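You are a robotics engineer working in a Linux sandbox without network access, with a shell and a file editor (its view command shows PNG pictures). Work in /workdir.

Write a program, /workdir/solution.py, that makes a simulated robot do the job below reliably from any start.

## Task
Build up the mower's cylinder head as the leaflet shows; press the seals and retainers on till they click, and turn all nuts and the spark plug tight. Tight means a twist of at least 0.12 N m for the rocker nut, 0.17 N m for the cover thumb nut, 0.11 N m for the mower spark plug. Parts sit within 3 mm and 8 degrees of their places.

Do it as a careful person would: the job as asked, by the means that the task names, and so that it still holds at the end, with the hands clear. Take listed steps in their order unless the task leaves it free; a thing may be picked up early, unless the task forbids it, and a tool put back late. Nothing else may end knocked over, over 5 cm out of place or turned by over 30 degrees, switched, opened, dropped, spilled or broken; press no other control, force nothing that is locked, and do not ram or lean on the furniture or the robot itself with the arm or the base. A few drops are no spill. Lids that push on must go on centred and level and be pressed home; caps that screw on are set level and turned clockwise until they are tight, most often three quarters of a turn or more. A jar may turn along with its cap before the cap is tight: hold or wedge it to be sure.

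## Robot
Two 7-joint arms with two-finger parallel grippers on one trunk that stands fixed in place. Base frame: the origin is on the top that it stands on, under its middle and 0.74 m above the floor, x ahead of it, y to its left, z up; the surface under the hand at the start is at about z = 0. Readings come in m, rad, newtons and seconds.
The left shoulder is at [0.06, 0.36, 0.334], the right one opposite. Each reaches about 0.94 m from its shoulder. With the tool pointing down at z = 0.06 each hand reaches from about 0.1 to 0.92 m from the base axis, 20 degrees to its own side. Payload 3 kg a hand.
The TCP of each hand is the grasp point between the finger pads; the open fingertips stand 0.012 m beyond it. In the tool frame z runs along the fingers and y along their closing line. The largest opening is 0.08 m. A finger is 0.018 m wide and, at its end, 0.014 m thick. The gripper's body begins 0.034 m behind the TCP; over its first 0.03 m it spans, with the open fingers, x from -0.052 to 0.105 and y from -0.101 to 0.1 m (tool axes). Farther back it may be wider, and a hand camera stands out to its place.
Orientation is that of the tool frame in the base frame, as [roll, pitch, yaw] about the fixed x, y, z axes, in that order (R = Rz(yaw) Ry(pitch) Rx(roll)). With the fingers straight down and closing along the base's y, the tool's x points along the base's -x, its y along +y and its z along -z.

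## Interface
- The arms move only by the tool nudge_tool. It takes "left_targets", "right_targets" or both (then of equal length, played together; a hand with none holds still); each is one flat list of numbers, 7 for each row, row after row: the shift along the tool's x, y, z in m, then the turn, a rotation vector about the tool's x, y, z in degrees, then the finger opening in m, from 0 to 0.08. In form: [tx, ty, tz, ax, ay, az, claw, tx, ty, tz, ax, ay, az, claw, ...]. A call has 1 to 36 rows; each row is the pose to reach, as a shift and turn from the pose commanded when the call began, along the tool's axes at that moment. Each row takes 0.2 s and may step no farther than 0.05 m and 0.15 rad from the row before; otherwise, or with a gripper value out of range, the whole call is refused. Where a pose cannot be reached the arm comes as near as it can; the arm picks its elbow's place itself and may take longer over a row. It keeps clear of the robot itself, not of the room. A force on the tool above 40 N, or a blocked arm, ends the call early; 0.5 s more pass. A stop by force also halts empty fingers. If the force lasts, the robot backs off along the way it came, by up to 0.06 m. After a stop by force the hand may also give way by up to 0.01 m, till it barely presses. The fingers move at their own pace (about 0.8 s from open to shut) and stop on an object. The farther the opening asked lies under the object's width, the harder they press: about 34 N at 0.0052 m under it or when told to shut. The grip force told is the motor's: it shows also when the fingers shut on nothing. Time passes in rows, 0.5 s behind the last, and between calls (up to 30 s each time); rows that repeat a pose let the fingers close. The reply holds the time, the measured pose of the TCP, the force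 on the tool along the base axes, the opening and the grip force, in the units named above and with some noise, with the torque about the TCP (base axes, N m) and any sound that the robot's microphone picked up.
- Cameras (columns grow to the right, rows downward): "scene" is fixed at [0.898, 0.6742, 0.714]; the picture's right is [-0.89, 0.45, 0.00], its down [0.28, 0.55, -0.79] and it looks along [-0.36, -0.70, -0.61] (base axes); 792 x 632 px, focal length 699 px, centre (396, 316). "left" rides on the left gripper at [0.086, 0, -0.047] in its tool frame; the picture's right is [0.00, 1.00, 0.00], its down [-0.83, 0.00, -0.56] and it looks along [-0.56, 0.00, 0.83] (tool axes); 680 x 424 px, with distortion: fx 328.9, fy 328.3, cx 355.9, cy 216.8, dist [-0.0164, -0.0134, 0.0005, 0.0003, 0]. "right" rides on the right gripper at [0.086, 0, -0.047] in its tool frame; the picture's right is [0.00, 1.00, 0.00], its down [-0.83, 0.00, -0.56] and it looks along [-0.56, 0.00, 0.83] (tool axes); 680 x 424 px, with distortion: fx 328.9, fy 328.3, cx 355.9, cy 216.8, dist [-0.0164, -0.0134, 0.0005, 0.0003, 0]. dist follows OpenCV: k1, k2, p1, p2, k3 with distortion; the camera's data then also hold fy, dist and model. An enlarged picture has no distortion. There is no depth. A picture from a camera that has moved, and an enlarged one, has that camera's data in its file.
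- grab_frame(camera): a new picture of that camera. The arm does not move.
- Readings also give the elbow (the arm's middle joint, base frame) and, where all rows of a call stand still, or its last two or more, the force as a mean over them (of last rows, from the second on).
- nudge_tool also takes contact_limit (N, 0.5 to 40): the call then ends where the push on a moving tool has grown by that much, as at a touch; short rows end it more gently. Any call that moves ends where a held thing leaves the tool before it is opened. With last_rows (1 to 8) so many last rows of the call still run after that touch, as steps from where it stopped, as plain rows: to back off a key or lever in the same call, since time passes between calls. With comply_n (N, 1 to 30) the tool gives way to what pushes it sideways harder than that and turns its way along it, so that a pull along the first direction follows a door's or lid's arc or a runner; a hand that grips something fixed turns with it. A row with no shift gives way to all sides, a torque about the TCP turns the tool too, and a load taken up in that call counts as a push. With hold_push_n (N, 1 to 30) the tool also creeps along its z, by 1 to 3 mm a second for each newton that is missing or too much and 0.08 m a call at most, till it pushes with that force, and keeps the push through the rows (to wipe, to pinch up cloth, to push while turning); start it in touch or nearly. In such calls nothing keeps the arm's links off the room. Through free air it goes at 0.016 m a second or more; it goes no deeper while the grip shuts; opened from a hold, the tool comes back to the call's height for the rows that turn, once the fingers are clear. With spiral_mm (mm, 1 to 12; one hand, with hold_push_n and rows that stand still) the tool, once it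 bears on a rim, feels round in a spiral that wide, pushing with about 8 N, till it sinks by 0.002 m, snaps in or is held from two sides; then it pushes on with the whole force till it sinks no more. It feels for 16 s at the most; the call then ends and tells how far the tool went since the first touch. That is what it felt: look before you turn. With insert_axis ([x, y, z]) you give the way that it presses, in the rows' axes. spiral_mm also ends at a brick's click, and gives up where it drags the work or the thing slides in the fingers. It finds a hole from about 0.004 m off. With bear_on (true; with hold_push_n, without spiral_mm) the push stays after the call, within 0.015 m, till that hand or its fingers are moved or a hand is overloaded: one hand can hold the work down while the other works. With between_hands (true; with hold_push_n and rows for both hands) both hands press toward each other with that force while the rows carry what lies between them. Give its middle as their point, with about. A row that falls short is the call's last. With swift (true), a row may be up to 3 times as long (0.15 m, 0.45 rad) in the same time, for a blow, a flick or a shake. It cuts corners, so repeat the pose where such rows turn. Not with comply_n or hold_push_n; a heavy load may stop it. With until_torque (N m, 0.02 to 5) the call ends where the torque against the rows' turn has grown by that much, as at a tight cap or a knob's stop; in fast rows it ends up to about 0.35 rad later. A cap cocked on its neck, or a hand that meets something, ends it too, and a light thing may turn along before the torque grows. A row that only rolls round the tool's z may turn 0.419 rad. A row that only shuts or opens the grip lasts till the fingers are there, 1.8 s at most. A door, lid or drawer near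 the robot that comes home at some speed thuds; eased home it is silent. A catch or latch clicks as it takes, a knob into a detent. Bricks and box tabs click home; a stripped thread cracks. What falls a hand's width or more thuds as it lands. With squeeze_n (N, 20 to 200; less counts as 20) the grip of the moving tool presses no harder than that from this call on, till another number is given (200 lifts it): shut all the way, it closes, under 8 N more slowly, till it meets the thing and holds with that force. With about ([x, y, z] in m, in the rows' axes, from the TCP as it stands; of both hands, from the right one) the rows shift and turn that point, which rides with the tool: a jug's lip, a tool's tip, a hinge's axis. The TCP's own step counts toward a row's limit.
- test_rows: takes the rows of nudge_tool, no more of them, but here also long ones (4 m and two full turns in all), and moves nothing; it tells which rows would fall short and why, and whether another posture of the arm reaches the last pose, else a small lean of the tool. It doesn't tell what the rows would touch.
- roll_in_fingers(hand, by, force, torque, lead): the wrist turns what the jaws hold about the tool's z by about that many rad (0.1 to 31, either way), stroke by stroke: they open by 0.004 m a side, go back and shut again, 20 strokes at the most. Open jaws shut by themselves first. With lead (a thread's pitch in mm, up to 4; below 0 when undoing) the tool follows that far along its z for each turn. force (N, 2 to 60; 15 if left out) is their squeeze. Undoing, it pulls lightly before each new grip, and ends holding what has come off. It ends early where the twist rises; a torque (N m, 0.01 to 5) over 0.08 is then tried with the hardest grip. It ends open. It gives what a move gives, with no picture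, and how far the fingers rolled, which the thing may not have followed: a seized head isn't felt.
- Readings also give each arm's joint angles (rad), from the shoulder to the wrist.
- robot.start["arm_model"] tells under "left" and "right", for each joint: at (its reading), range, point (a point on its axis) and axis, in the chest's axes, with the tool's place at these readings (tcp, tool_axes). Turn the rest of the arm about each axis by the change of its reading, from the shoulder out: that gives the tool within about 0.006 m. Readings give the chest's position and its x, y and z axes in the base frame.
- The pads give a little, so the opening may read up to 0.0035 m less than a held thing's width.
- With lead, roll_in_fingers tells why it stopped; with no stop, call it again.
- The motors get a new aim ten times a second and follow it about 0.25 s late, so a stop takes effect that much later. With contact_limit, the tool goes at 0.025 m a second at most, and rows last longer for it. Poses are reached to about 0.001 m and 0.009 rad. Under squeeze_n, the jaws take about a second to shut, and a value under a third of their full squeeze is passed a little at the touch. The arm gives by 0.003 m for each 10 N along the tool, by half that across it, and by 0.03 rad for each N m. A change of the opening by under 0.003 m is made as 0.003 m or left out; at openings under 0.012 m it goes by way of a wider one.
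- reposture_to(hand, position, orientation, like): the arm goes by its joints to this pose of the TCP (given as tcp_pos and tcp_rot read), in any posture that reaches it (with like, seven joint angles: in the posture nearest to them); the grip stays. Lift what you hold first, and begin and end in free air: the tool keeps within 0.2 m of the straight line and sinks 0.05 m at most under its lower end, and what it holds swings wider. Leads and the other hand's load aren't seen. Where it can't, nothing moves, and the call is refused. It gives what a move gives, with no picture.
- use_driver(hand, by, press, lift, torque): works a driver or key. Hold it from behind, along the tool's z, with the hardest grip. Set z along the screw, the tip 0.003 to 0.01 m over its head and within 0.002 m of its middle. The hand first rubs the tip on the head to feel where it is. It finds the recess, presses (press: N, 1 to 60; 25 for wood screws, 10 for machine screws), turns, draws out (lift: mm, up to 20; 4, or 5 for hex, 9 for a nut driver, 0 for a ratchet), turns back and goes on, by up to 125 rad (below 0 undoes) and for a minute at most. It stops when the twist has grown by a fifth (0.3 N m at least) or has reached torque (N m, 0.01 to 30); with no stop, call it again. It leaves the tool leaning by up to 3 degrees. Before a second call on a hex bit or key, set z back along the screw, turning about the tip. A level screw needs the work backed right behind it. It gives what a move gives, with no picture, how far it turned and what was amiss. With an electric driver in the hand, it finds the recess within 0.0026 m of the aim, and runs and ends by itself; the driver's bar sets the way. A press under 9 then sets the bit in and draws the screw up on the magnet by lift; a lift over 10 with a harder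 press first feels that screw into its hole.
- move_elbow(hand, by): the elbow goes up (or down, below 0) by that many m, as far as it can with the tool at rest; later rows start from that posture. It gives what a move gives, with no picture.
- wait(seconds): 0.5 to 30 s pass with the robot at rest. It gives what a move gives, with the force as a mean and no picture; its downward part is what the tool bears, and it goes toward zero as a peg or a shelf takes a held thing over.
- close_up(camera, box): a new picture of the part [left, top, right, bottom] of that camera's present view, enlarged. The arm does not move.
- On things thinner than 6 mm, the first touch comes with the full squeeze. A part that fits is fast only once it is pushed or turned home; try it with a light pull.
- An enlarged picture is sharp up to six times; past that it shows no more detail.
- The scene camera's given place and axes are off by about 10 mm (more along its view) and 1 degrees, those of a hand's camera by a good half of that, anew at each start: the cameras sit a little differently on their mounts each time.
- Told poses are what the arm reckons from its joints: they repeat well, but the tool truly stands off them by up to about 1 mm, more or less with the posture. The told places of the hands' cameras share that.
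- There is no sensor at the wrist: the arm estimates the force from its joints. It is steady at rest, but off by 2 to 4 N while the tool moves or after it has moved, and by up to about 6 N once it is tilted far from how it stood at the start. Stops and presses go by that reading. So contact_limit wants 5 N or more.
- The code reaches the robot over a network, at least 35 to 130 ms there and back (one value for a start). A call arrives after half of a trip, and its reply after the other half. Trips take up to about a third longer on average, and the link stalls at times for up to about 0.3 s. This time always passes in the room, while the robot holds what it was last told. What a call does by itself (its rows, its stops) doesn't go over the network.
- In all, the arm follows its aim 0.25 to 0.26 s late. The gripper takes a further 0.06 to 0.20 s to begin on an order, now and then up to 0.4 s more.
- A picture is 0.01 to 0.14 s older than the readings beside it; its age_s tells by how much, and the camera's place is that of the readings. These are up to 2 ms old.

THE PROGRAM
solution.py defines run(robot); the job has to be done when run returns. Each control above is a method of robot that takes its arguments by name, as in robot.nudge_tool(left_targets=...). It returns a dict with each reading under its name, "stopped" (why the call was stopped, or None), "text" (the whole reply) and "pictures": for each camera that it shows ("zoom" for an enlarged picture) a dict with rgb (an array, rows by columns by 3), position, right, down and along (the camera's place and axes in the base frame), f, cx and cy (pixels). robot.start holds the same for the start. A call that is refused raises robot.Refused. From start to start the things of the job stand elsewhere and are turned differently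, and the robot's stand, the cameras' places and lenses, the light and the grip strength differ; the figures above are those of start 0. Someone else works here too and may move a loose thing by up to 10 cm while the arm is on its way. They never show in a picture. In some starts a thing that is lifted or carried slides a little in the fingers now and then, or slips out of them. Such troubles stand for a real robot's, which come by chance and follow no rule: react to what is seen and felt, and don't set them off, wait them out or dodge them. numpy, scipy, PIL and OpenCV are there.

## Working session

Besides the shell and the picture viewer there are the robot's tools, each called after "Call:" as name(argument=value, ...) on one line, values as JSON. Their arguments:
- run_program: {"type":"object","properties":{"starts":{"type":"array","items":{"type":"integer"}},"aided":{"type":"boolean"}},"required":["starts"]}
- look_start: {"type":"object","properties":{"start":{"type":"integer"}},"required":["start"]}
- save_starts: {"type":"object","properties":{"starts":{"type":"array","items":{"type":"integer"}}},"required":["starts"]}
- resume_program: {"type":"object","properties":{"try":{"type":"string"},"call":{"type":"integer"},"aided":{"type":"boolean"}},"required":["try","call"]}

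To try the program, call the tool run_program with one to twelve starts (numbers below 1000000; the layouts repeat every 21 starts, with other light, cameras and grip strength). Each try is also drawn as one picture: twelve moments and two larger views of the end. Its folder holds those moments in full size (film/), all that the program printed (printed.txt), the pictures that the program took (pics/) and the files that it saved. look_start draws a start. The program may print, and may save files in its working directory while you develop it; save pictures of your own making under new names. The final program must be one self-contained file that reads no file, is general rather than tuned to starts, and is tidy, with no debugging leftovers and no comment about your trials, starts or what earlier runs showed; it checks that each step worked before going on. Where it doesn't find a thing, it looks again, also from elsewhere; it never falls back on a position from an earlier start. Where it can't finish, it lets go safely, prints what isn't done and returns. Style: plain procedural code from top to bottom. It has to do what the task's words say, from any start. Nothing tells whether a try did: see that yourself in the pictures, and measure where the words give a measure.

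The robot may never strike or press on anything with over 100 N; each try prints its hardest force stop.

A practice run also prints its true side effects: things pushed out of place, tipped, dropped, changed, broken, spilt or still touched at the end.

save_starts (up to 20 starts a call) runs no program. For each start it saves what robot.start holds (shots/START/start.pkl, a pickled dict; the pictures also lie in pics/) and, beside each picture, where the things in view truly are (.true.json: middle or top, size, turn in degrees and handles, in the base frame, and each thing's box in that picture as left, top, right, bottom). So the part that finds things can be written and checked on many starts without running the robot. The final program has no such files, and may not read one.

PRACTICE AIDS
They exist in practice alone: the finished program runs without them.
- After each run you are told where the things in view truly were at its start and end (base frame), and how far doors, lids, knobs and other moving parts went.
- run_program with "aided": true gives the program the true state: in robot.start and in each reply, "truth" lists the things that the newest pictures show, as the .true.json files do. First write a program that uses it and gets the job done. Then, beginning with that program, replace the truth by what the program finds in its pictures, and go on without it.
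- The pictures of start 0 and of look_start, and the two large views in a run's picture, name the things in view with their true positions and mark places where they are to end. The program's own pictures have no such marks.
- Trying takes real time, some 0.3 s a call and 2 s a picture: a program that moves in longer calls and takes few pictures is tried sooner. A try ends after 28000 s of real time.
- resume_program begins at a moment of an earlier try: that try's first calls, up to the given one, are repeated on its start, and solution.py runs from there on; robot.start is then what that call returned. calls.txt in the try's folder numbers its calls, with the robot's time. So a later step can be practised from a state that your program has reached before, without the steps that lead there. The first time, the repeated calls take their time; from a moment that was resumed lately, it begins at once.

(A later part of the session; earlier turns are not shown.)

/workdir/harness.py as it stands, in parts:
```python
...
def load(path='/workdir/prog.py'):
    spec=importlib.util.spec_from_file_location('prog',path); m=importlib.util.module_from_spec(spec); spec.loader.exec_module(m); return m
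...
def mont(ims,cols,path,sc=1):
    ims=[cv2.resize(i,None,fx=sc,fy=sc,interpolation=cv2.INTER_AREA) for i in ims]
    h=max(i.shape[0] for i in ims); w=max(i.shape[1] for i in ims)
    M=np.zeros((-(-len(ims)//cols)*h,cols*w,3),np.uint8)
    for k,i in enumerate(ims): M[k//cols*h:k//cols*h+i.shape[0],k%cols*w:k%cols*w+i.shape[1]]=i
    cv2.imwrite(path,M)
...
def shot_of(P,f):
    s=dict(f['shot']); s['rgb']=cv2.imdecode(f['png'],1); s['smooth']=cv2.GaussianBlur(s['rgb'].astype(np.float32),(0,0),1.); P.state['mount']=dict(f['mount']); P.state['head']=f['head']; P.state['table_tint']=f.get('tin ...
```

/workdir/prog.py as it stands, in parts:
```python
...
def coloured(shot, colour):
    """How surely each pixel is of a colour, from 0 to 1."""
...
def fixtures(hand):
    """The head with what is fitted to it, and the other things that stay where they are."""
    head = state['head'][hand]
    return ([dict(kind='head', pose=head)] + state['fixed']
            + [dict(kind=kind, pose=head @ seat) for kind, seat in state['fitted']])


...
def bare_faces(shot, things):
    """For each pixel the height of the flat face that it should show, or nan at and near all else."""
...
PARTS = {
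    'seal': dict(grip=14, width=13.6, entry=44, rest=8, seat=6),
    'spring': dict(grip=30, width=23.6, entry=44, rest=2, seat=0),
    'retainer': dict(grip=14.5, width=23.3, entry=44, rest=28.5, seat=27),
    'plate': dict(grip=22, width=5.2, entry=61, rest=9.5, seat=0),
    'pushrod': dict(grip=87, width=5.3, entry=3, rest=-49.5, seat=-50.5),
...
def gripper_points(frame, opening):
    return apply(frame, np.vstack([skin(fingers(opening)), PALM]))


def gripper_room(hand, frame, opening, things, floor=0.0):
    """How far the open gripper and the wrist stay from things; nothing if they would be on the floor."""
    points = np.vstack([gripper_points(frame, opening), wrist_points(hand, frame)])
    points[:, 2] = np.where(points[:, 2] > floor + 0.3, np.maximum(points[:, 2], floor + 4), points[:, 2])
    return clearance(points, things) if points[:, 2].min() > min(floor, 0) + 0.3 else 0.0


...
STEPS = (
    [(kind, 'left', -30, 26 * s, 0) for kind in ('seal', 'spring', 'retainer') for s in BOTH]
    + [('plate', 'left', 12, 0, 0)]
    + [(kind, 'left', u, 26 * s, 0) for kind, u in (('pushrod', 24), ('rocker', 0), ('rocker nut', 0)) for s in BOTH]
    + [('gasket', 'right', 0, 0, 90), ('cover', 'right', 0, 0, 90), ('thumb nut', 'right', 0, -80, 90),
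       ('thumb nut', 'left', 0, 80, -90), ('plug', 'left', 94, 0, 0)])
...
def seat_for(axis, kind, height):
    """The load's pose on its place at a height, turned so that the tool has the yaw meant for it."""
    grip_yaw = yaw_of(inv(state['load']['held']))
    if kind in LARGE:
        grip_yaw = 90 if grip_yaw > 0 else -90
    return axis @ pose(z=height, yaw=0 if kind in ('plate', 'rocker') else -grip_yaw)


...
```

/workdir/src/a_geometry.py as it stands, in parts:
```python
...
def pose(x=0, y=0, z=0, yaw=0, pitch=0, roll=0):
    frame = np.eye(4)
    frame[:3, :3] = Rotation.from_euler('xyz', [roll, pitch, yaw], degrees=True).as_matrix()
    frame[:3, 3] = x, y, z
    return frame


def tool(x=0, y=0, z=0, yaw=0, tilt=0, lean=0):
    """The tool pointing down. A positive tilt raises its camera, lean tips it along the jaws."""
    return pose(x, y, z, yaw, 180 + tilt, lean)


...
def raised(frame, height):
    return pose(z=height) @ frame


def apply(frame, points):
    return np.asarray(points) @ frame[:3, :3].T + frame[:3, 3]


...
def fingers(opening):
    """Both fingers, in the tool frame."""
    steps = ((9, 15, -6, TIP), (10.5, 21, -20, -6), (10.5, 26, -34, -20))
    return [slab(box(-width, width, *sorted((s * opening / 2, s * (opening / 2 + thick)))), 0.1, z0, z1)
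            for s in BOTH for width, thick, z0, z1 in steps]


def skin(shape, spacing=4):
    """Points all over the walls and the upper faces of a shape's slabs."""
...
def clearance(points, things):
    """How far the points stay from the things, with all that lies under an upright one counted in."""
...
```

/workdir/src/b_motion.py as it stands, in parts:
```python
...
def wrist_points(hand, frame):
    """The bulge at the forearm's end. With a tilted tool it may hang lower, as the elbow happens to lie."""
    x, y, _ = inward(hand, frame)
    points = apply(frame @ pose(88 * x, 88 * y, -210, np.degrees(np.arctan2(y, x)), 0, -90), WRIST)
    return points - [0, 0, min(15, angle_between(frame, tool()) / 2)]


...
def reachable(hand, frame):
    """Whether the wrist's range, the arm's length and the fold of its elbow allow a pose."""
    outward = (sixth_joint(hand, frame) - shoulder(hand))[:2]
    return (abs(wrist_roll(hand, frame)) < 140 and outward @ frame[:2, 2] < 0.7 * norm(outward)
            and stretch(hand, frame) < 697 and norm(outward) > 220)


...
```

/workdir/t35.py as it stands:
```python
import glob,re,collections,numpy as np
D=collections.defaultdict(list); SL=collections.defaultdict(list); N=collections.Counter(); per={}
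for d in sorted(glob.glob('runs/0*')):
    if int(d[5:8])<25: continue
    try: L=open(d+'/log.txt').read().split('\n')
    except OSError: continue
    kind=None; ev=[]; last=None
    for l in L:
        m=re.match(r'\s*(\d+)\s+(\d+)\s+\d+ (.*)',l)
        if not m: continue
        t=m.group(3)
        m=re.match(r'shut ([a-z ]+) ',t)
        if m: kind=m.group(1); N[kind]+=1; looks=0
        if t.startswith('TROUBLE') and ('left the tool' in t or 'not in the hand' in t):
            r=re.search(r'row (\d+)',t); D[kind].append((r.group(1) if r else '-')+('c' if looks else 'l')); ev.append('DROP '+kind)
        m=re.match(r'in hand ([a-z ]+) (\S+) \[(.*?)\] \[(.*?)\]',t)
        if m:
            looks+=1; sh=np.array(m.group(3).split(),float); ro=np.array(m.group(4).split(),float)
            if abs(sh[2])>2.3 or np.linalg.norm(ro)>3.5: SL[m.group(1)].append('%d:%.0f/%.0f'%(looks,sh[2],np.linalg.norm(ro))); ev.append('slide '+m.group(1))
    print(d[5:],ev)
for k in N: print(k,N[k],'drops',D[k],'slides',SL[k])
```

View /workdir/pics/a.png

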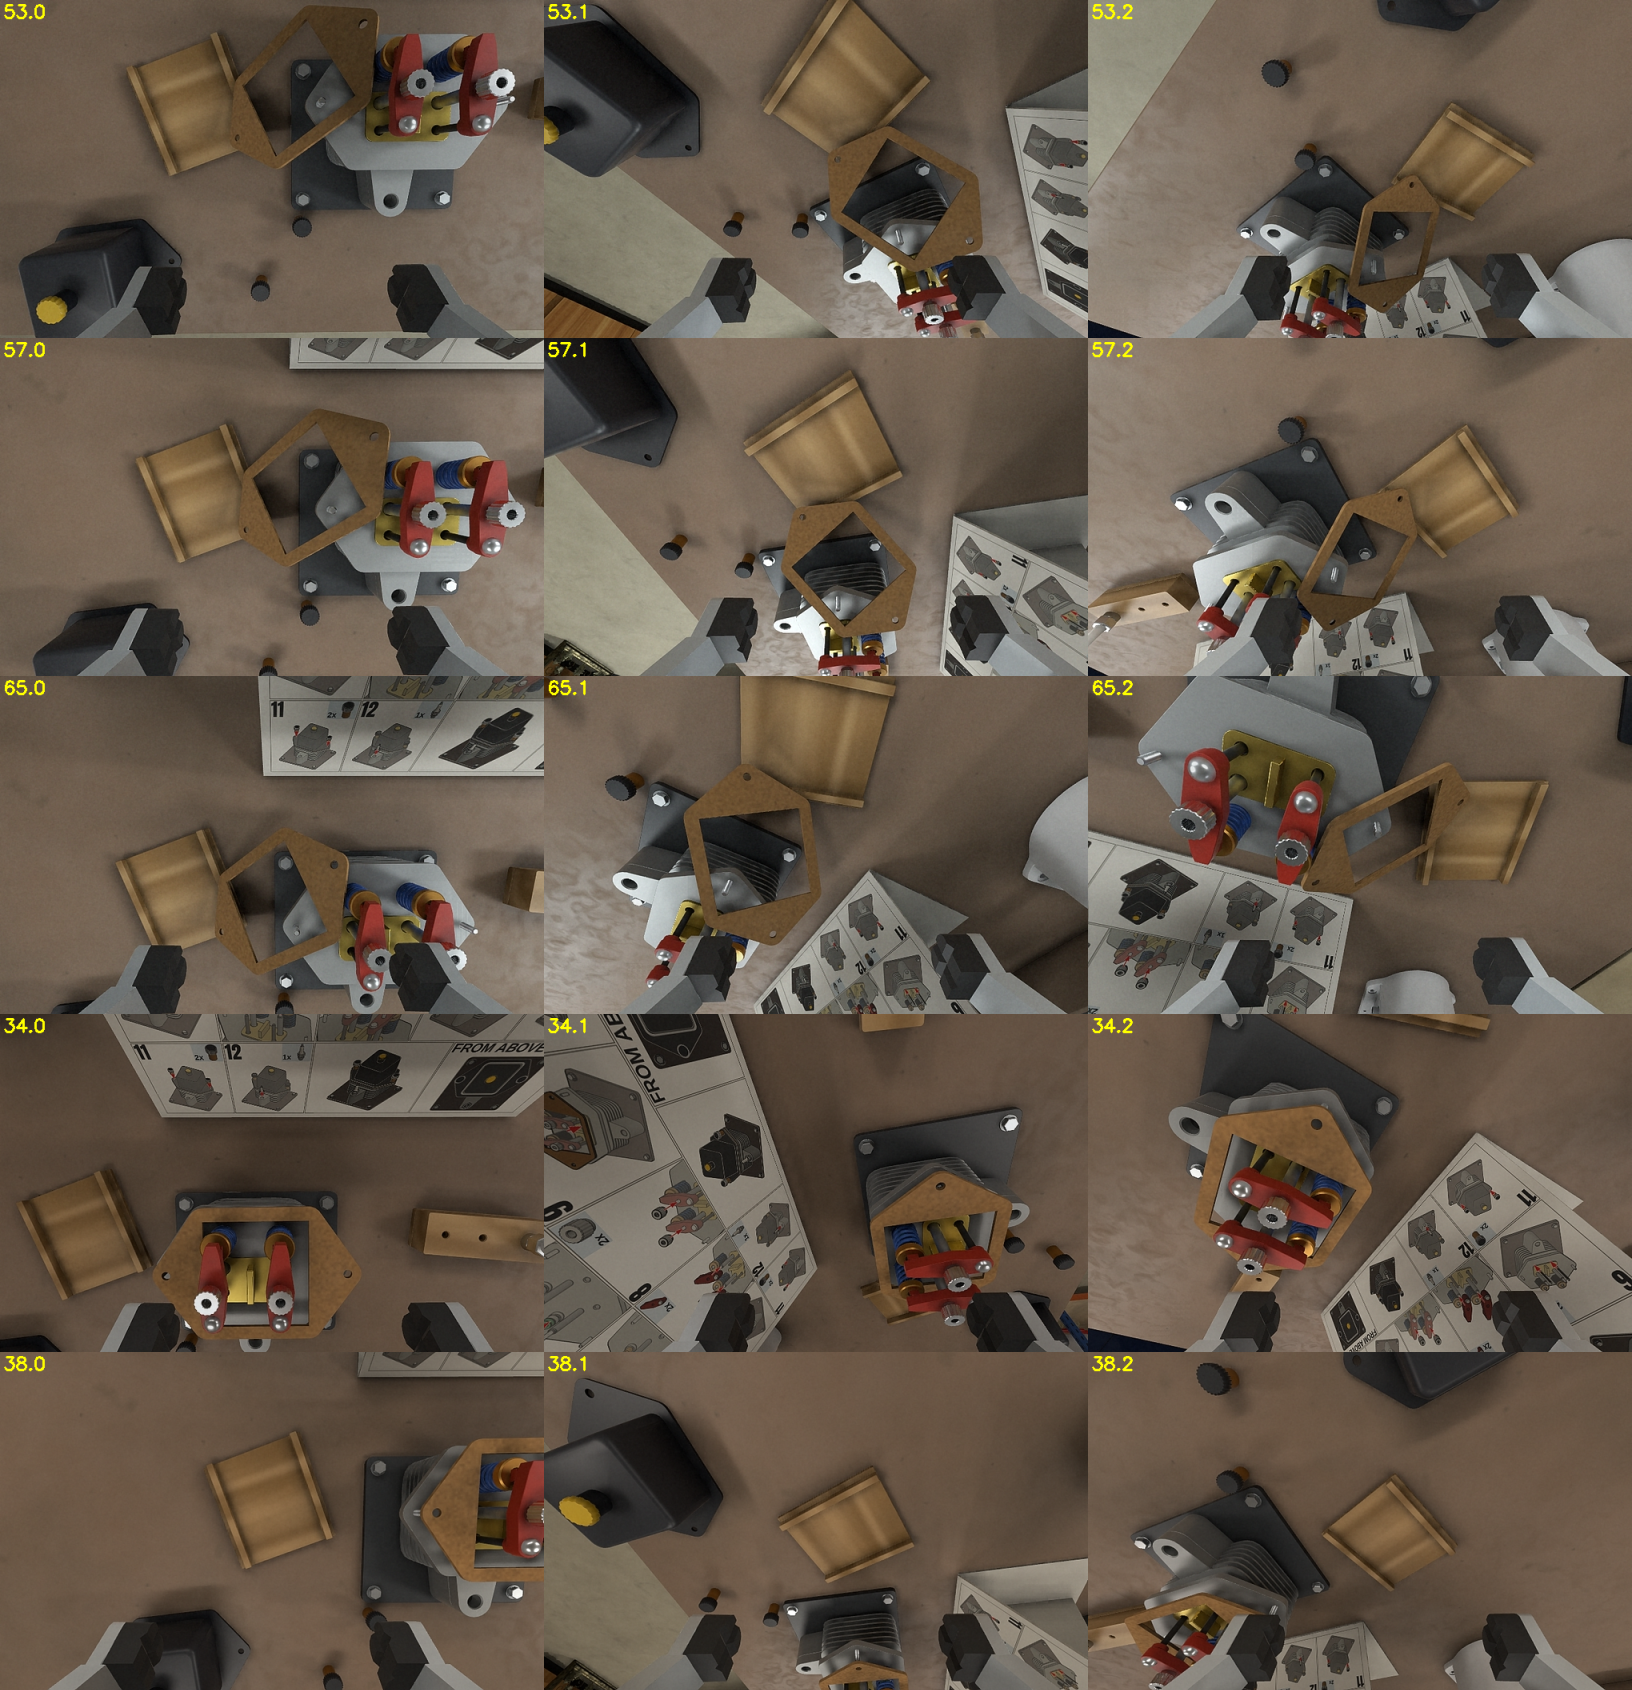

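```bash
cd /workdir && cp -r src src_v5 && python3 t35.py | tail -30; cat > t38.py <<'E'
import harness,numpy as np
from numpy.linalg import inv
P=harness.load(); S=P.state
S.update(head={'right':P.pose(415,40,85)},fixed=[dict(kind='leaflet',pose=P.pose(290,-50,0,0,63))],fitted=[(k,P.pose(u,v,P.PARTS[k]['seat'])) for k,h,u,v,y in P.STEPS[:13]])
F=P.fixtures('right'); axis=S['head']['right']@P.pose(0,0,0,90)
G=P.pose(420,-300,16,90); B=[dict(kind='board',pose=P.raised(G,-16))]
for strip,s in ((1,1),(-1,1)):
    for lean,z0 in ((0,.5),(10,-4),(10,-5),(12,-5),(12,-6),(12,-7),(14,-6),(14,-7),(16,-6),(16,-7),(20,-6)):
        g=P.tool(54*strip,0,z0,90*s,lean=-lean*strip*s)@P.pose(z=-12)
        S['load']=dict(held=inv(g))
        T=P.seat_for(axis,'gasket',23)@g
        th=np.radians(lean)
        pick=[(P.gripper_room('right',G@g,w,B),P.gripper_points(G@g,w)[:,2].min()) for w in (24,18)]
        print(strip,s,lean,z0,'engage %.1f'%((4-z0)*np.cos(th)-6*np.sin(th)),'pick',np.round(pick,1).ravel(),'palm %.1f'%P.clearance(P.apply(T,P.PALM),F),'fingers shut %.1f open %.1f'%tuple(P.clearance(P.apply(T,P.skin(P.fingers(w),2)),F) for w in (11,24)),'wrist %.1f'%P.clearance(P.wrist_points('right',T),F),P.reachable('right',T))
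E
python3 t38.py; grep -h "plan gasket" runs/0{28,29,30,31}*/log.txt
```

```text
030_start27 ['slide spring', 'DROP retainer', 'DROP retainer', 'slide rocker nut', 'slide rocker nut']
030_start28 []
030_start29 []
030_start30 ['slide rocker nut']
030_start32 ['DROP seal', 'DROP pushrod', 'DROP rocker', 'slide rocker']
030_start37 ['DROP seal', 'slide spring', 'slide pushrod']
030_start38 ['slide retainer', 'slide pushrod', 'slide cover']
031_start100 ['DROP gasket']
031_start101 []
031_start102 []
031_start103 ['slide spring', 'slide plug']
031_start105 ['DROP rocker', 'DROP cover']
031_start106 []
031_start107 []
031_start108 []
031_start109 ['slide cover']
031_start110 ['slide seal']
031_start27 ['DROP seal', 'slide spring', 'slide retainer', 'DROP rocker', 'slide rocker nut', 'slide rocker nut']
031_start37 ['DROP plate', 'slide pushrod', 'DROP gasket']
retainer 87 drops ['-l', '-l', '-l'] slides ['1:4/1', '2:-2/1', '1:-3/0', '2:-2/2']
seal 86 drops ['6c', '10c', '12c'] slides ['1:-3/0']
pushrod 74 drops ['-l'] slides ['1:-4/0', '3:-3/1', '2:-8/1', '2:-7/0']
plate 43 drops ['-l'] slides ['1:-3/2']
rocker 80 drops ['13c', '10c', '-l'] slides ['2:-8/1', '1:-4/0']
plug 37 drops [] slides ['2:-3/1', '2:-3/1']
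spring 80 drops [] slides ['2:-3/1', '1:3/3', '2:3/5', '2:2/4', '1:6/3', '2:2/5']
thumb nut 75 drops [] slides []
cover 44 drops ['-l', '4c'] slides ['2:-4/2', '1:-3/4', '1:-4/3']
rocker nut 84 drops ['-l', '-l', '-l'] slides ['1:0/4', '2:-3/6', '1:0/4', '2:1/4', '1:-0/4', '2:-0/4']
gasket 41 drops ['-l', '-l', '-l', '7c', '-l', '10c', '8c'] slides ['1:10/10']
1 1 0 0.5 engage 3.5 pick [11.5 16.5 11.5 16.5] palm 0.5 fingers shut 6.1 open 5.0 wrist 30.0 True
1 1 10 -4 engage 6.8 pick [4.3 7.3 4.2 7.8] palm 4.7 fingers shut 6.4 open 4.7 wrist 30.0 True
1 1 10 -5 engage 7.8 pick [3.4 6.3 3.3 6.8] palm 3.7 fingers shut 6.4 open 3.7 wrist 30.0 True
1 1 12 -5 engage 7.6 pick [2.9 5.4 3.1 6. ] palm 5.2 fingers shut 6.6 open 4.5 wrist 30.0 True
1 1 12 -6 engage 8.5 pick [2.3 4.4 2.2 5. ] palm 4.2 fingers shut 6.6 open 3.5 wrist 30.0 True
1 1 12 -7 engage 9.5 pick [1.3 3.4 1.3 4. ] palm 3.2 fingers shut 6.6 open 2.9 wrist 30.0 True
1 1 14 -6 engage 8.3 pick [1.9 3.4 1.7 4.2] palm 5.7 fingers shut 6.7 open 4.3 wrist 30.0 True
1 1 14 -7 engage 9.2 pick [0.9 2.4 1.1 3.2] palm 5.0 fingers shut 6.7 open 3.5 wrist 30.0 True
1 1 16 -6 engage 8.0 pick [1.4 2.5 1.2 3.4] palm 7.1 fingers shut 6.9 open 5.1 wrist 30.0 True
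1 1 16 -7 engage 8.9 pick [0.4 1.5 0.7 2.4] palm 6.8 fingers shut 6.9 open 4.1 wrist 30.0 True
1 1 20 -6 engage 7.3 pick [0.6 0.7 0.8 1.8] palm 10.7 fingers shut 7.3 open 6.1 wrist 30.0 True
-1 1 0 0.5 engage 3.5 pick [11.5 16.5 11.5 16.5] palm 0.5 fingers shut 4.0 open 4.0 wrist 30.0 True
-1 1 10 -4 engage 6.8 pick [4.2 7.3 4.3 7.8] palm 4.5 fingers shut 3.5 open 3.4 wrist 0.0 True
-1 1 10 -5 engage 7.8 pick [3.4 6.3 3.3 6.8] palm 3.5 fingers shut 2.8 open 3.0 wrist 0.0 True
-1 1 12 -5 engage 7.6 pick [2.9 5.4 3.1 6. ] palm 5.0 fingers shut 3.3 open 3.4 wrist 0.0 True
-1 1 12 -6 engage 8.5 pick [2.3 4.4 2.2 5. ] palm 4.2 fingers shut 3.0 open 2.9 wrist 0.0 True
-1 1 12 -7 engage 9.5 pick [1.3 3.4 1.3 4. ] palm 3.2 fingers shut 3.0 open 2.9 wrist 0.0 True
-1 1 14 -6 engage 8.3 pick [1.9 3.4 1.7 4.2] palm 5.7 fingers shut 3.4 open 3.6 wrist 0.0 True
-1 1 14 -7 engage 9.2 pick [0.9 2.4 0.9 3.2] palm 5.0 fingers shut 3.1 open 2.9 wrist 0.0 True
-1 1 16 -6 engage 8.0 pick [1.4 2.5 1.2 3.4] palm 7.1 fingers shut 3.7 open 3.9 wrist 0.0 True
-1 1 16 -7 engage 8.9 pick [0.4 1.5 0.4 2.4] palm 6.9 fingers shut 3.2 open 3.5 wrist 0.0 True
-1 1 20 -6 engage 7.3 pick [0.6 0.7 0.6 1.8] palm 10.7 fingers shut 4.9 open 4.4 wrist 0.0 True
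 431    711  1087 plan gasket 85.38 0.00 23.90
 453    751  1140 plan gasket 84.92 0.73 23.90
 427    777  1207 plan gasket 77.09 0.00 23.90
 403    698  1108 plan gasket 92.97 0.00 23.90
 471    754  1167 plan gasket 97.07 0.00 23.90
 421    702  1201 plan gasket 100.74 5.00 23.90
 456    770  1361 plan gasket -80.08 0.00 23.90
 405    665  1124 plan gasket 90.26 0.00 23.90
 430    708  1192 plan gasket -0.24 1.28 23.90
 476    788  1320 plan gasket 89.33 6.36 23.90
 422    687  1167 plan gasket 83.17 0.00 23.90
 424    680  1151 plan gasket 95.49 0.00 23.90
 409    758  1290 plan gasket -77.21 0.00 23.90
 515    846  1419 plan gasket 89.95 3.36 23.90
 529    868  1449 plan gasket 90.18 7.55 23.90
 452    780  1368 plan gasket 96.11 0.00 23.90
 476    824  1429 plan gasket 96.17 0.24 23.90
 390    678  1058 plan gasket 56.54 0.00 23.90
 461    769  1210 plan gasket 58.10 0.00 23.90
 386    636   977 plan gasket -84.64 0.00 23.90
 388    635  1005 plan gasket 111.01 0.00 23.90
 387    635   994 plan gasket 107.50 10.00 23.90
 494    875  1409 plan gasket 109.74 0.00 23.90
 395    652  1045 plan gasket 110.69 0.00 23.90
 411    699  1174 plan gasket 109.74 0.00 23.90
 404    684  1176 plan gasket 110.63 0.00 23.90
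 458    784  1277 plan gasket 85.69 0.00 23.90
 432    785  1327 plan gasket 96.29 0.00 23.90
 448    750  1246 plan gasket 100.99 5.00 23.90
 417    708  1212 plan gasket 96.31 0.00 23.90
 460    834  1351 plan gasket -80.24 0.00 23.90
 405    701  1171 plan gasket 89.92 0.00 23.90
 413    675  1156 plan gasket 56.48 0.00 23.90
 441    798  1363 plan gasket 77.40 0.00 23.90
 623   1096  1735 plan gasket 58.07 0.00 23.90
 474    800  1327 plan gasket 109.90 0.00 23.90
```

```bash
cd /workdir && cat > t39.py <<'E'
import harness,pickle,numpy as np,cv2,sys
P=harness.load(); S=P.state; P.note=P.seen=lambda *a:0
L=pickle.load(open('L34.pkl','rb'))
ims=[]
for i in map(int,sys.argv[1:]):
    g=L[i]
    for k in range(2):
        s=harness.shot_of(P,g[k]); im=np.ascontiguousarray(s['rgb'][:,:,::-1]); cv2.putText(im,f'{i}.{k}',(4,22),0,0.75,(0,255,255),2)
        bare=~np.isnan(P.bare_faces(s,g[k]['others']))
        ims+=[im,np.dstack([P.coloured(s,'neutral')*255,bare*80,P.coloured(s,'warm')*255]).astype(np.uint8)]
harness.mont(ims,4,'pics/a.png',0.6)
E
python3 t39.py 53 34 21 27 14 48
```

```text
(no output)
```

View /workdir/pics/a.png

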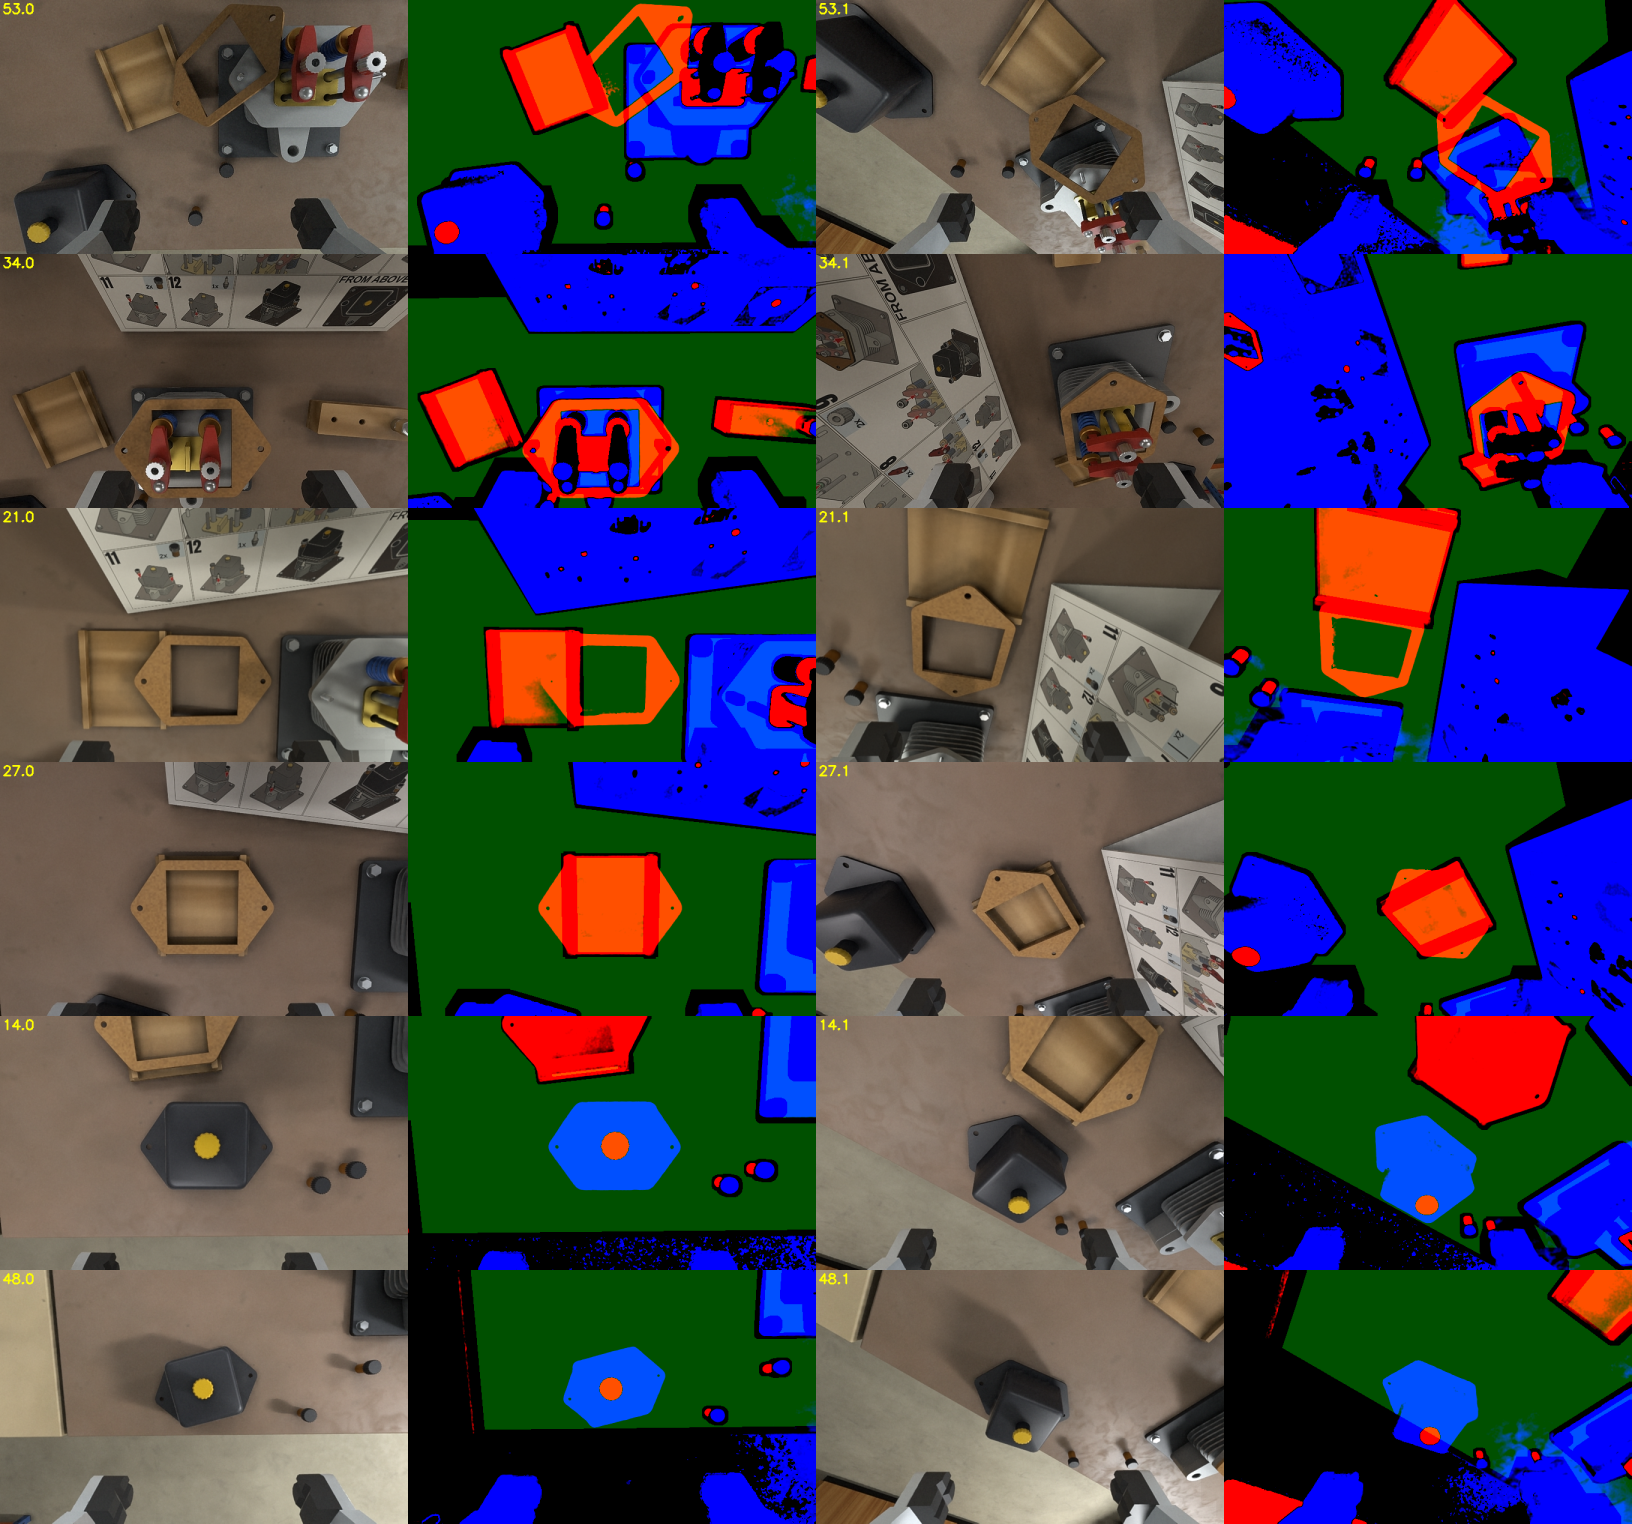

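```bash
cd /workdir && grep -h "in hand gasket" runs/0{28,29,30,31}*/log.txt | head -50; cat mock.py | head -80
```

```text
 460    760  1153 in hand gasket 0.91 [0.2 0.2 -0.4] [0.5 -0.1 -0.3]
 462    764  1161 in hand gasket 0.97 [0.2 0.6 -0.8] [0.5 -0.3 -0.4]
 435    789  1222 in hand gasket 0.95 [-0.1 -0.3 -0.5] [-0.2 0.1 0.2]
 437    793  1230 in hand gasket 0.95 [0.0 -0.3 -0.8] [-0.2 -0.1 0.2]
 411    710  1124 in hand gasket 0.91 [-0.1 0.2 -0.3] [0.0 0.1 -0.2]
 413    713  1131 in hand gasket 0.97 [0.0 0.7 -0.9] [0.2 -0.2 -0.3]
 478    764  1181 in hand gasket 0.93 [0.4 -0.6 0.1] [0.3 0.4 0.4]
 480    768  1190 in hand gasket 0.89 [0.3 -0.6 -0.3] [0.1 0.1 0.4]
 428    713  1217 in hand gasket 0.96 [0.1 0.1 -0.1] [-0.4 0.2 -0.1]
 430    717  1228 in hand gasket 0.95 [0.2 0.7 -0.6] [0.1 -0.3 -0.2]
 465    783  1377 in hand gasket 0.95 [-0.1 0.8 -0.7] [-0.2 -0.1 0.5]
 468    791  1393 in hand gasket 0.97 [0.1 -0.1 -1.2] [-0.7 0.3 0.2]
 412    675  1139 in hand gasket 0.90 [-0.1 -0.4 -0.2] [0.1 0.1 0.3]
 483    797  1333 in hand gasket 0.94 [-0.1 -0.5 0.4] [0.1 -0.5 0.1]
 485    800  1340 in hand gasket 0.86 [-0.0 -0.3 0.0] [0.2 -0.3 0.1]
 429    697  1183 in hand gasket 0.90 [-0.5 -0.1 -0.0] [0.2 0.2 -0.2]
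 431    701  1191 in hand gasket 0.88 [-0.4 -0.1 -0.6] [-0.2 -0.1 -0.2]
 431    690  1168 in hand gasket 0.95 [-0.4 0.1 -0.2] [0.0 0.1 -0.4]
 433    694  1177 in hand gasket 0.93 [-0.4 0.2 -0.5] [-0.2 0.0 -0.4]
 417    770  1307 in hand gasket 0.90 [0.5 -0.7 -0.1] [-0.5 -0.0 -0.3]
 420    778  1321 in hand gasket 0.95 [-0.2 1.2 -1.0] [0.2 0.1 -0.4]
 536    877  1462 in hand gasket 0.63 [-0.3 0.4 9.8] [1.1 -9.8 -0.5]
 538    880  1470 in hand gasket 0.60 [-0.0 0.6 0.3] [0.7 0.1 -0.3]
 483    833  1443 in hand gasket 0.96 [0.0 0.4 0.9] [0.1 -0.4 -0.2]
 485    836  1450 in hand gasket 0.91 [0.1 0.6 0.4] [0.5 -0.0 -0.3]
 398    689  1075 in hand gasket 0.92 [0.1 0.2 0.6] [0.2 0.2 -0.2]
 400    693  1083 in hand gasket 0.93 [-0.0 0.4 0.3] [-0.1 0.0 -0.3]
 469    780  1226 in hand gasket 0.88 [-0.2 -0.3 -0.3] [0.0 0.1 0.3]
 471    784  1234 in hand gasket 0.91 [-0.0 -0.0 -0.9] [-0.1 -0.2 0.3]
 395    649   994 in hand gasket 0.87 [-0.2 0.0 -0.1] [-0.4 -0.2 -0.0]
 398    657  1008 in hand gasket 0.97 [0.4 0.1 -0.6] [-0.1 0.2 -0.1]
 396    647  1022 in hand gasket 0.93 [0.1 -0.1 0.2] [0.5 0.2 0.1]
 398    650  1029 in hand gasket 0.89 [0.2 0.1 -0.8] [-0.1 -0.2 0.0]
 394    646  1008 in hand gasket 0.86 [0.3 -0.3 0.3] [0.2 0.4 0.4]
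 396    649  1015 in hand gasket 0.91 [0.5 -0.1 -0.5] [-0.3 -0.0 0.1]
 501    886  1423 in hand gasket 0.86 [-0.2 0.3 0.1] [0.1 0.2 -0.3]
 503    889  1429 in hand gasket 0.95 [-0.1 0.4 -0.2] [-0.1 -0.1 -0.3]
 404    665  1062 in hand gasket 0.87 [-0.3 0.2 0.2] [0.5 0.2 -0.1]
 406    669  1071 in hand gasket 0.90 [0.2 0.7 -0.7] [-0.0 -0.2 -0.6]
 419    712  1188 in hand gasket 0.97 [-0.3 -0.1 -0.3] [0.2 0.2 -0.0]
 412    696  1189 in hand gasket 0.91 [-0.3 -0.0 -0.0] [0.2 0.2 -0.3]
 414    700  1197 in hand gasket 0.92 [-0.3 0.4 -0.6] [-0.1 -0.1 -0.4]
 467    796  1295 in hand gasket 0.94 [-0.1 -0.1 -0.4] [0.2 0.2 -0.0]
 469    800  1304 in hand gasket 0.87 [0.2 0.5 -1.0] [0.4 -0.3 -0.3]
 439    796  1343 in hand gasket 0.96 [-0.0 -0.3 -0.3] [0.0 0.2 -0.2]
 441    799  1350 in hand gasket 0.95 [-0.0 -0.2 -0.7] [-0.1 -0.0 -0.4]
 456    762  1261 in hand gasket 0.89 [0.1 -0.8 -0.3] [-0.1 0.3 0.2]
 458    766  1269 in hand gasket 0.92 [-0.0 -0.5 -0.8] [-0.4 0.0 0.1]
 424    719  1224 in hand gasket 0.88 [-0.3 -0.4 -0.6] [0.2 0.2 -0.0]
 426    723  1231 in hand gasket 0.95 [-0.3 -0.2 -1.2] [-0.1 -0.2 -0.1]
"""dry run without vision: kinematic mock, truth layouts"""
import harness,pickle,json,glob,sys,numpy as np,time,traceback
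from numpy.linalg import inv,norm
from scipy.spatial.transform import Rotation as Rot
def layout(P,s):
    T={}
    for f in glob.glob(f'shots/{s}/pics/*.true.json'):
        for t in json.load(open(f))['things']: T[(t['name'],*t['centre'][:2])]=t
    return list(T.values())
class Mock:
    class Refused(Exception): pass
    def __init__(s,P,start): s.P=P; s.start=start; s.n=0; s.clock=0; s.T={h:P.pose(*np.multiply(start[h+'_tcp_pos'],1000),*np.degrees(start[h+'_tcp_rot'])[::-1]) for h in P.HANDS}; s.w={h:80 for h in P.HANDS}; s.kind=None; s.low=[]
    def truth(s,*a): return ''
    spin=truth
    def reply(s,**k):
        r=dict(stopped=None,heard='snap' if s.kind in('seal','retainer') and round(s.asked*1000) in (9,12) else None); r.update(k)
        for h in s.T: r.update({h+'_tcp_pos':s.T[h][:3,3]/1000,h+'_tcp_rot':Rot.from_matrix(s.T[h][:3,:3]).as_euler('xyz'),h+'_gripper_width':s.w[h]/1000,h+'_ft_force':[0,0,0],h+'_moment':[0,0,.2*(s.asked==0)],h+'_grasp_force':0})
        return r
    asked=1
    def wait(s,seconds): s.clock+=seconds; return s.reply()
    def nudge_tool(s,**k):
        P=s.P; s.n+=1; stop=None
        for h in P.HANDS:
            if h+'_targets' not in k: continue
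            R=np.reshape(k[h+'_targets'],(-1,7)); assert len(R)<=36,len(R); T0=s.T[h]; last=np.eye(4); s.clock+=.6+.2*len(R)
            for r in R:
                M=P.small([*r[:3]*1000,*r[3:6]]); d=inv(last)@M; a=P.turn_of(d); last=M
                assert norm(d[:3,3])<=50 and norm(a)<=(24.006 if norm(a[:2])<1e-6 else 8.59),(d[:3,3],a); assert 0<=r[6]<=.08
                s.T[h]=T0@M; s.asked=r[6]; s.w[h]=r[6]*1000 or P.PARTS[s.kind]['width']
                if abs(P.wrist_roll(h,s.T[h]))>166: s.low.append(('roll',s.kind,round(P.wrist_roll(h,s.T[h]))))
                if P.stretch(h,s.T[h])>703 or P.stretch(h,s.T[h])<222: s.low.append(('stretch',s.kind,round(P.stretch(h,s.T[h]))))
                if h in P.state['head'] and s.T[h][2,3]<300:
                    O=[o for o in P.obstacles(h) if not(o['kind']==s.kind and norm(o['pose'][:2,3]-s.T[h][:2,3])<70) and o['kind']!='board']
                    g=P.clearance(P.apply(s.T[h],np.vstack([P.skin(P.fingers(s.w[h]),8),P.PALM[::3]])),O) if s.check else 9
                    if s.check and P.clearance(P.wrist_points(h,s.T[h]),O)<3: s.low.append(('WRIST',s.kind,tuple((s.T[h][:3,3]/10).round()*10)))
                    if g<.5: s.low.append(('hit',s.kind,tuple((s.T[h][:3,3]/10).round()*10)))
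            if 'until_torque' in k: stop='torque'
            if len(R)==3 and abs(np.linalg.norm(R[0][:3])-.004)<1e-6: s.T[h]=T0
            if s.kind=='plug' and s.T[h][2,3]<82 and s.asked==0 and s.T[h][0,3]>500: s.w[h]=20.5+s.n%3
        return s.reply(stopped=stop)
def go(s,verbose=False,check=False):
    P=harness.load(); S=P.state; start=pickle.load(open(f'shots/{s}/start.pkl','rb')); m=Mock(P,start); m.check=check; ev=[]
    P.note=lambda *a: (print(m.n,round(m.clock),*[harness.fmt(x) for x in a]) if verbose else None, ev.append(a) if a[0] in('make room','put down','TROUBLE') else 0, setattr(m,'kind',a[1]) if a[0] in('make room','plan') else 0); P.seen=lambda *a:0
    K={v:k for k,v in harness.NAMES.items()}; L=layout(P,s)
    def survey():
        g=[t for t in L if t['name']=='cork gasket'][0]; hy=HEADY[s]
        for h in P.HANDS: S['head'][h]=P.pose(415,hy,85)
        S['fixed'].append(dict(kind='leaflet',pose=P.pose(290,-50,0,0,63)))
        for t in L:
            k=K.get(t['name']); c=np.array(t['centre'])*1000
            if k in P.LOOKS:
                f=P.pose(c[0],c[1],P.LOOKS[k][1],t['yaw']-(0 if k=='rocker' else 90)); th=dict(kind=k,pose=f,sure=.9); S['things']+=[th]+P.belongings(th)
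        R=sorted([np.array(t['centre'])*1000 for t in L if t['name']=='pushrod'],key=lambda c:c[1]); d=(R[1]-R[0])/norm(R[1]-R[0]); c=R[0]+49.5*d
        th=dict(kind='rack',pose=P.pose(c[0],c[1],0,np.degrees(np.arctan2(-d[0],d[1]))),sure=.9); S['things']+=[th]+P.belongings(th)
        S['things'].append(dict(kind='thumb nut',pose=P.pose(600,hy-110,0),sure=.9))
    P.survey=survey; P.scan=lambda s:0; P.picture=lambda h,p=None:dict(tool=P.tcp(h),hand=h); P.fit=lambda shots,kind,g,*a,**k:(g,.9); P.in_view=lambda *a:True; P.painted=lambda *a:1; P.raise_elbow=lambda h:0
    P.look_again=lambda h,t:(t.update(shot=0,spread=0),t)[1]
    if 'w' in sys.argv[1]: P.WRIST=P.WRIST[:1]*0
    m.grab_frame=lambda camera:m.reply()
    t=time.process_time(); P.run(m); print(s,'calls',m.n,'clock',round(m.clock),'cpu',round(time.process_time()-t),[' '.join(harness.fmt(x) for x in e[1:3]) for e in ev],[(a,b,*np.ravel(c).astype(int).tolist()) for a,b,c in sorted(set(m.low)) if not(a=='hit' and abs(c[1]-HEADY[s])<95 and c[2]>100)][:8])
HEADY={}
for s in range(20):
    L=layout(None,s); HEADY[s]=140 if s==15 else 40 if s in (1,2,3,5,7) else -60
if __name__=='__main__':
    for s in sys.argv[2:]:
        try: go(int(s),'v' in sys.argv[1],'c' in sys.argv[1])
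        except Exception: print(s,traceback.format_exc()[-200:])
```

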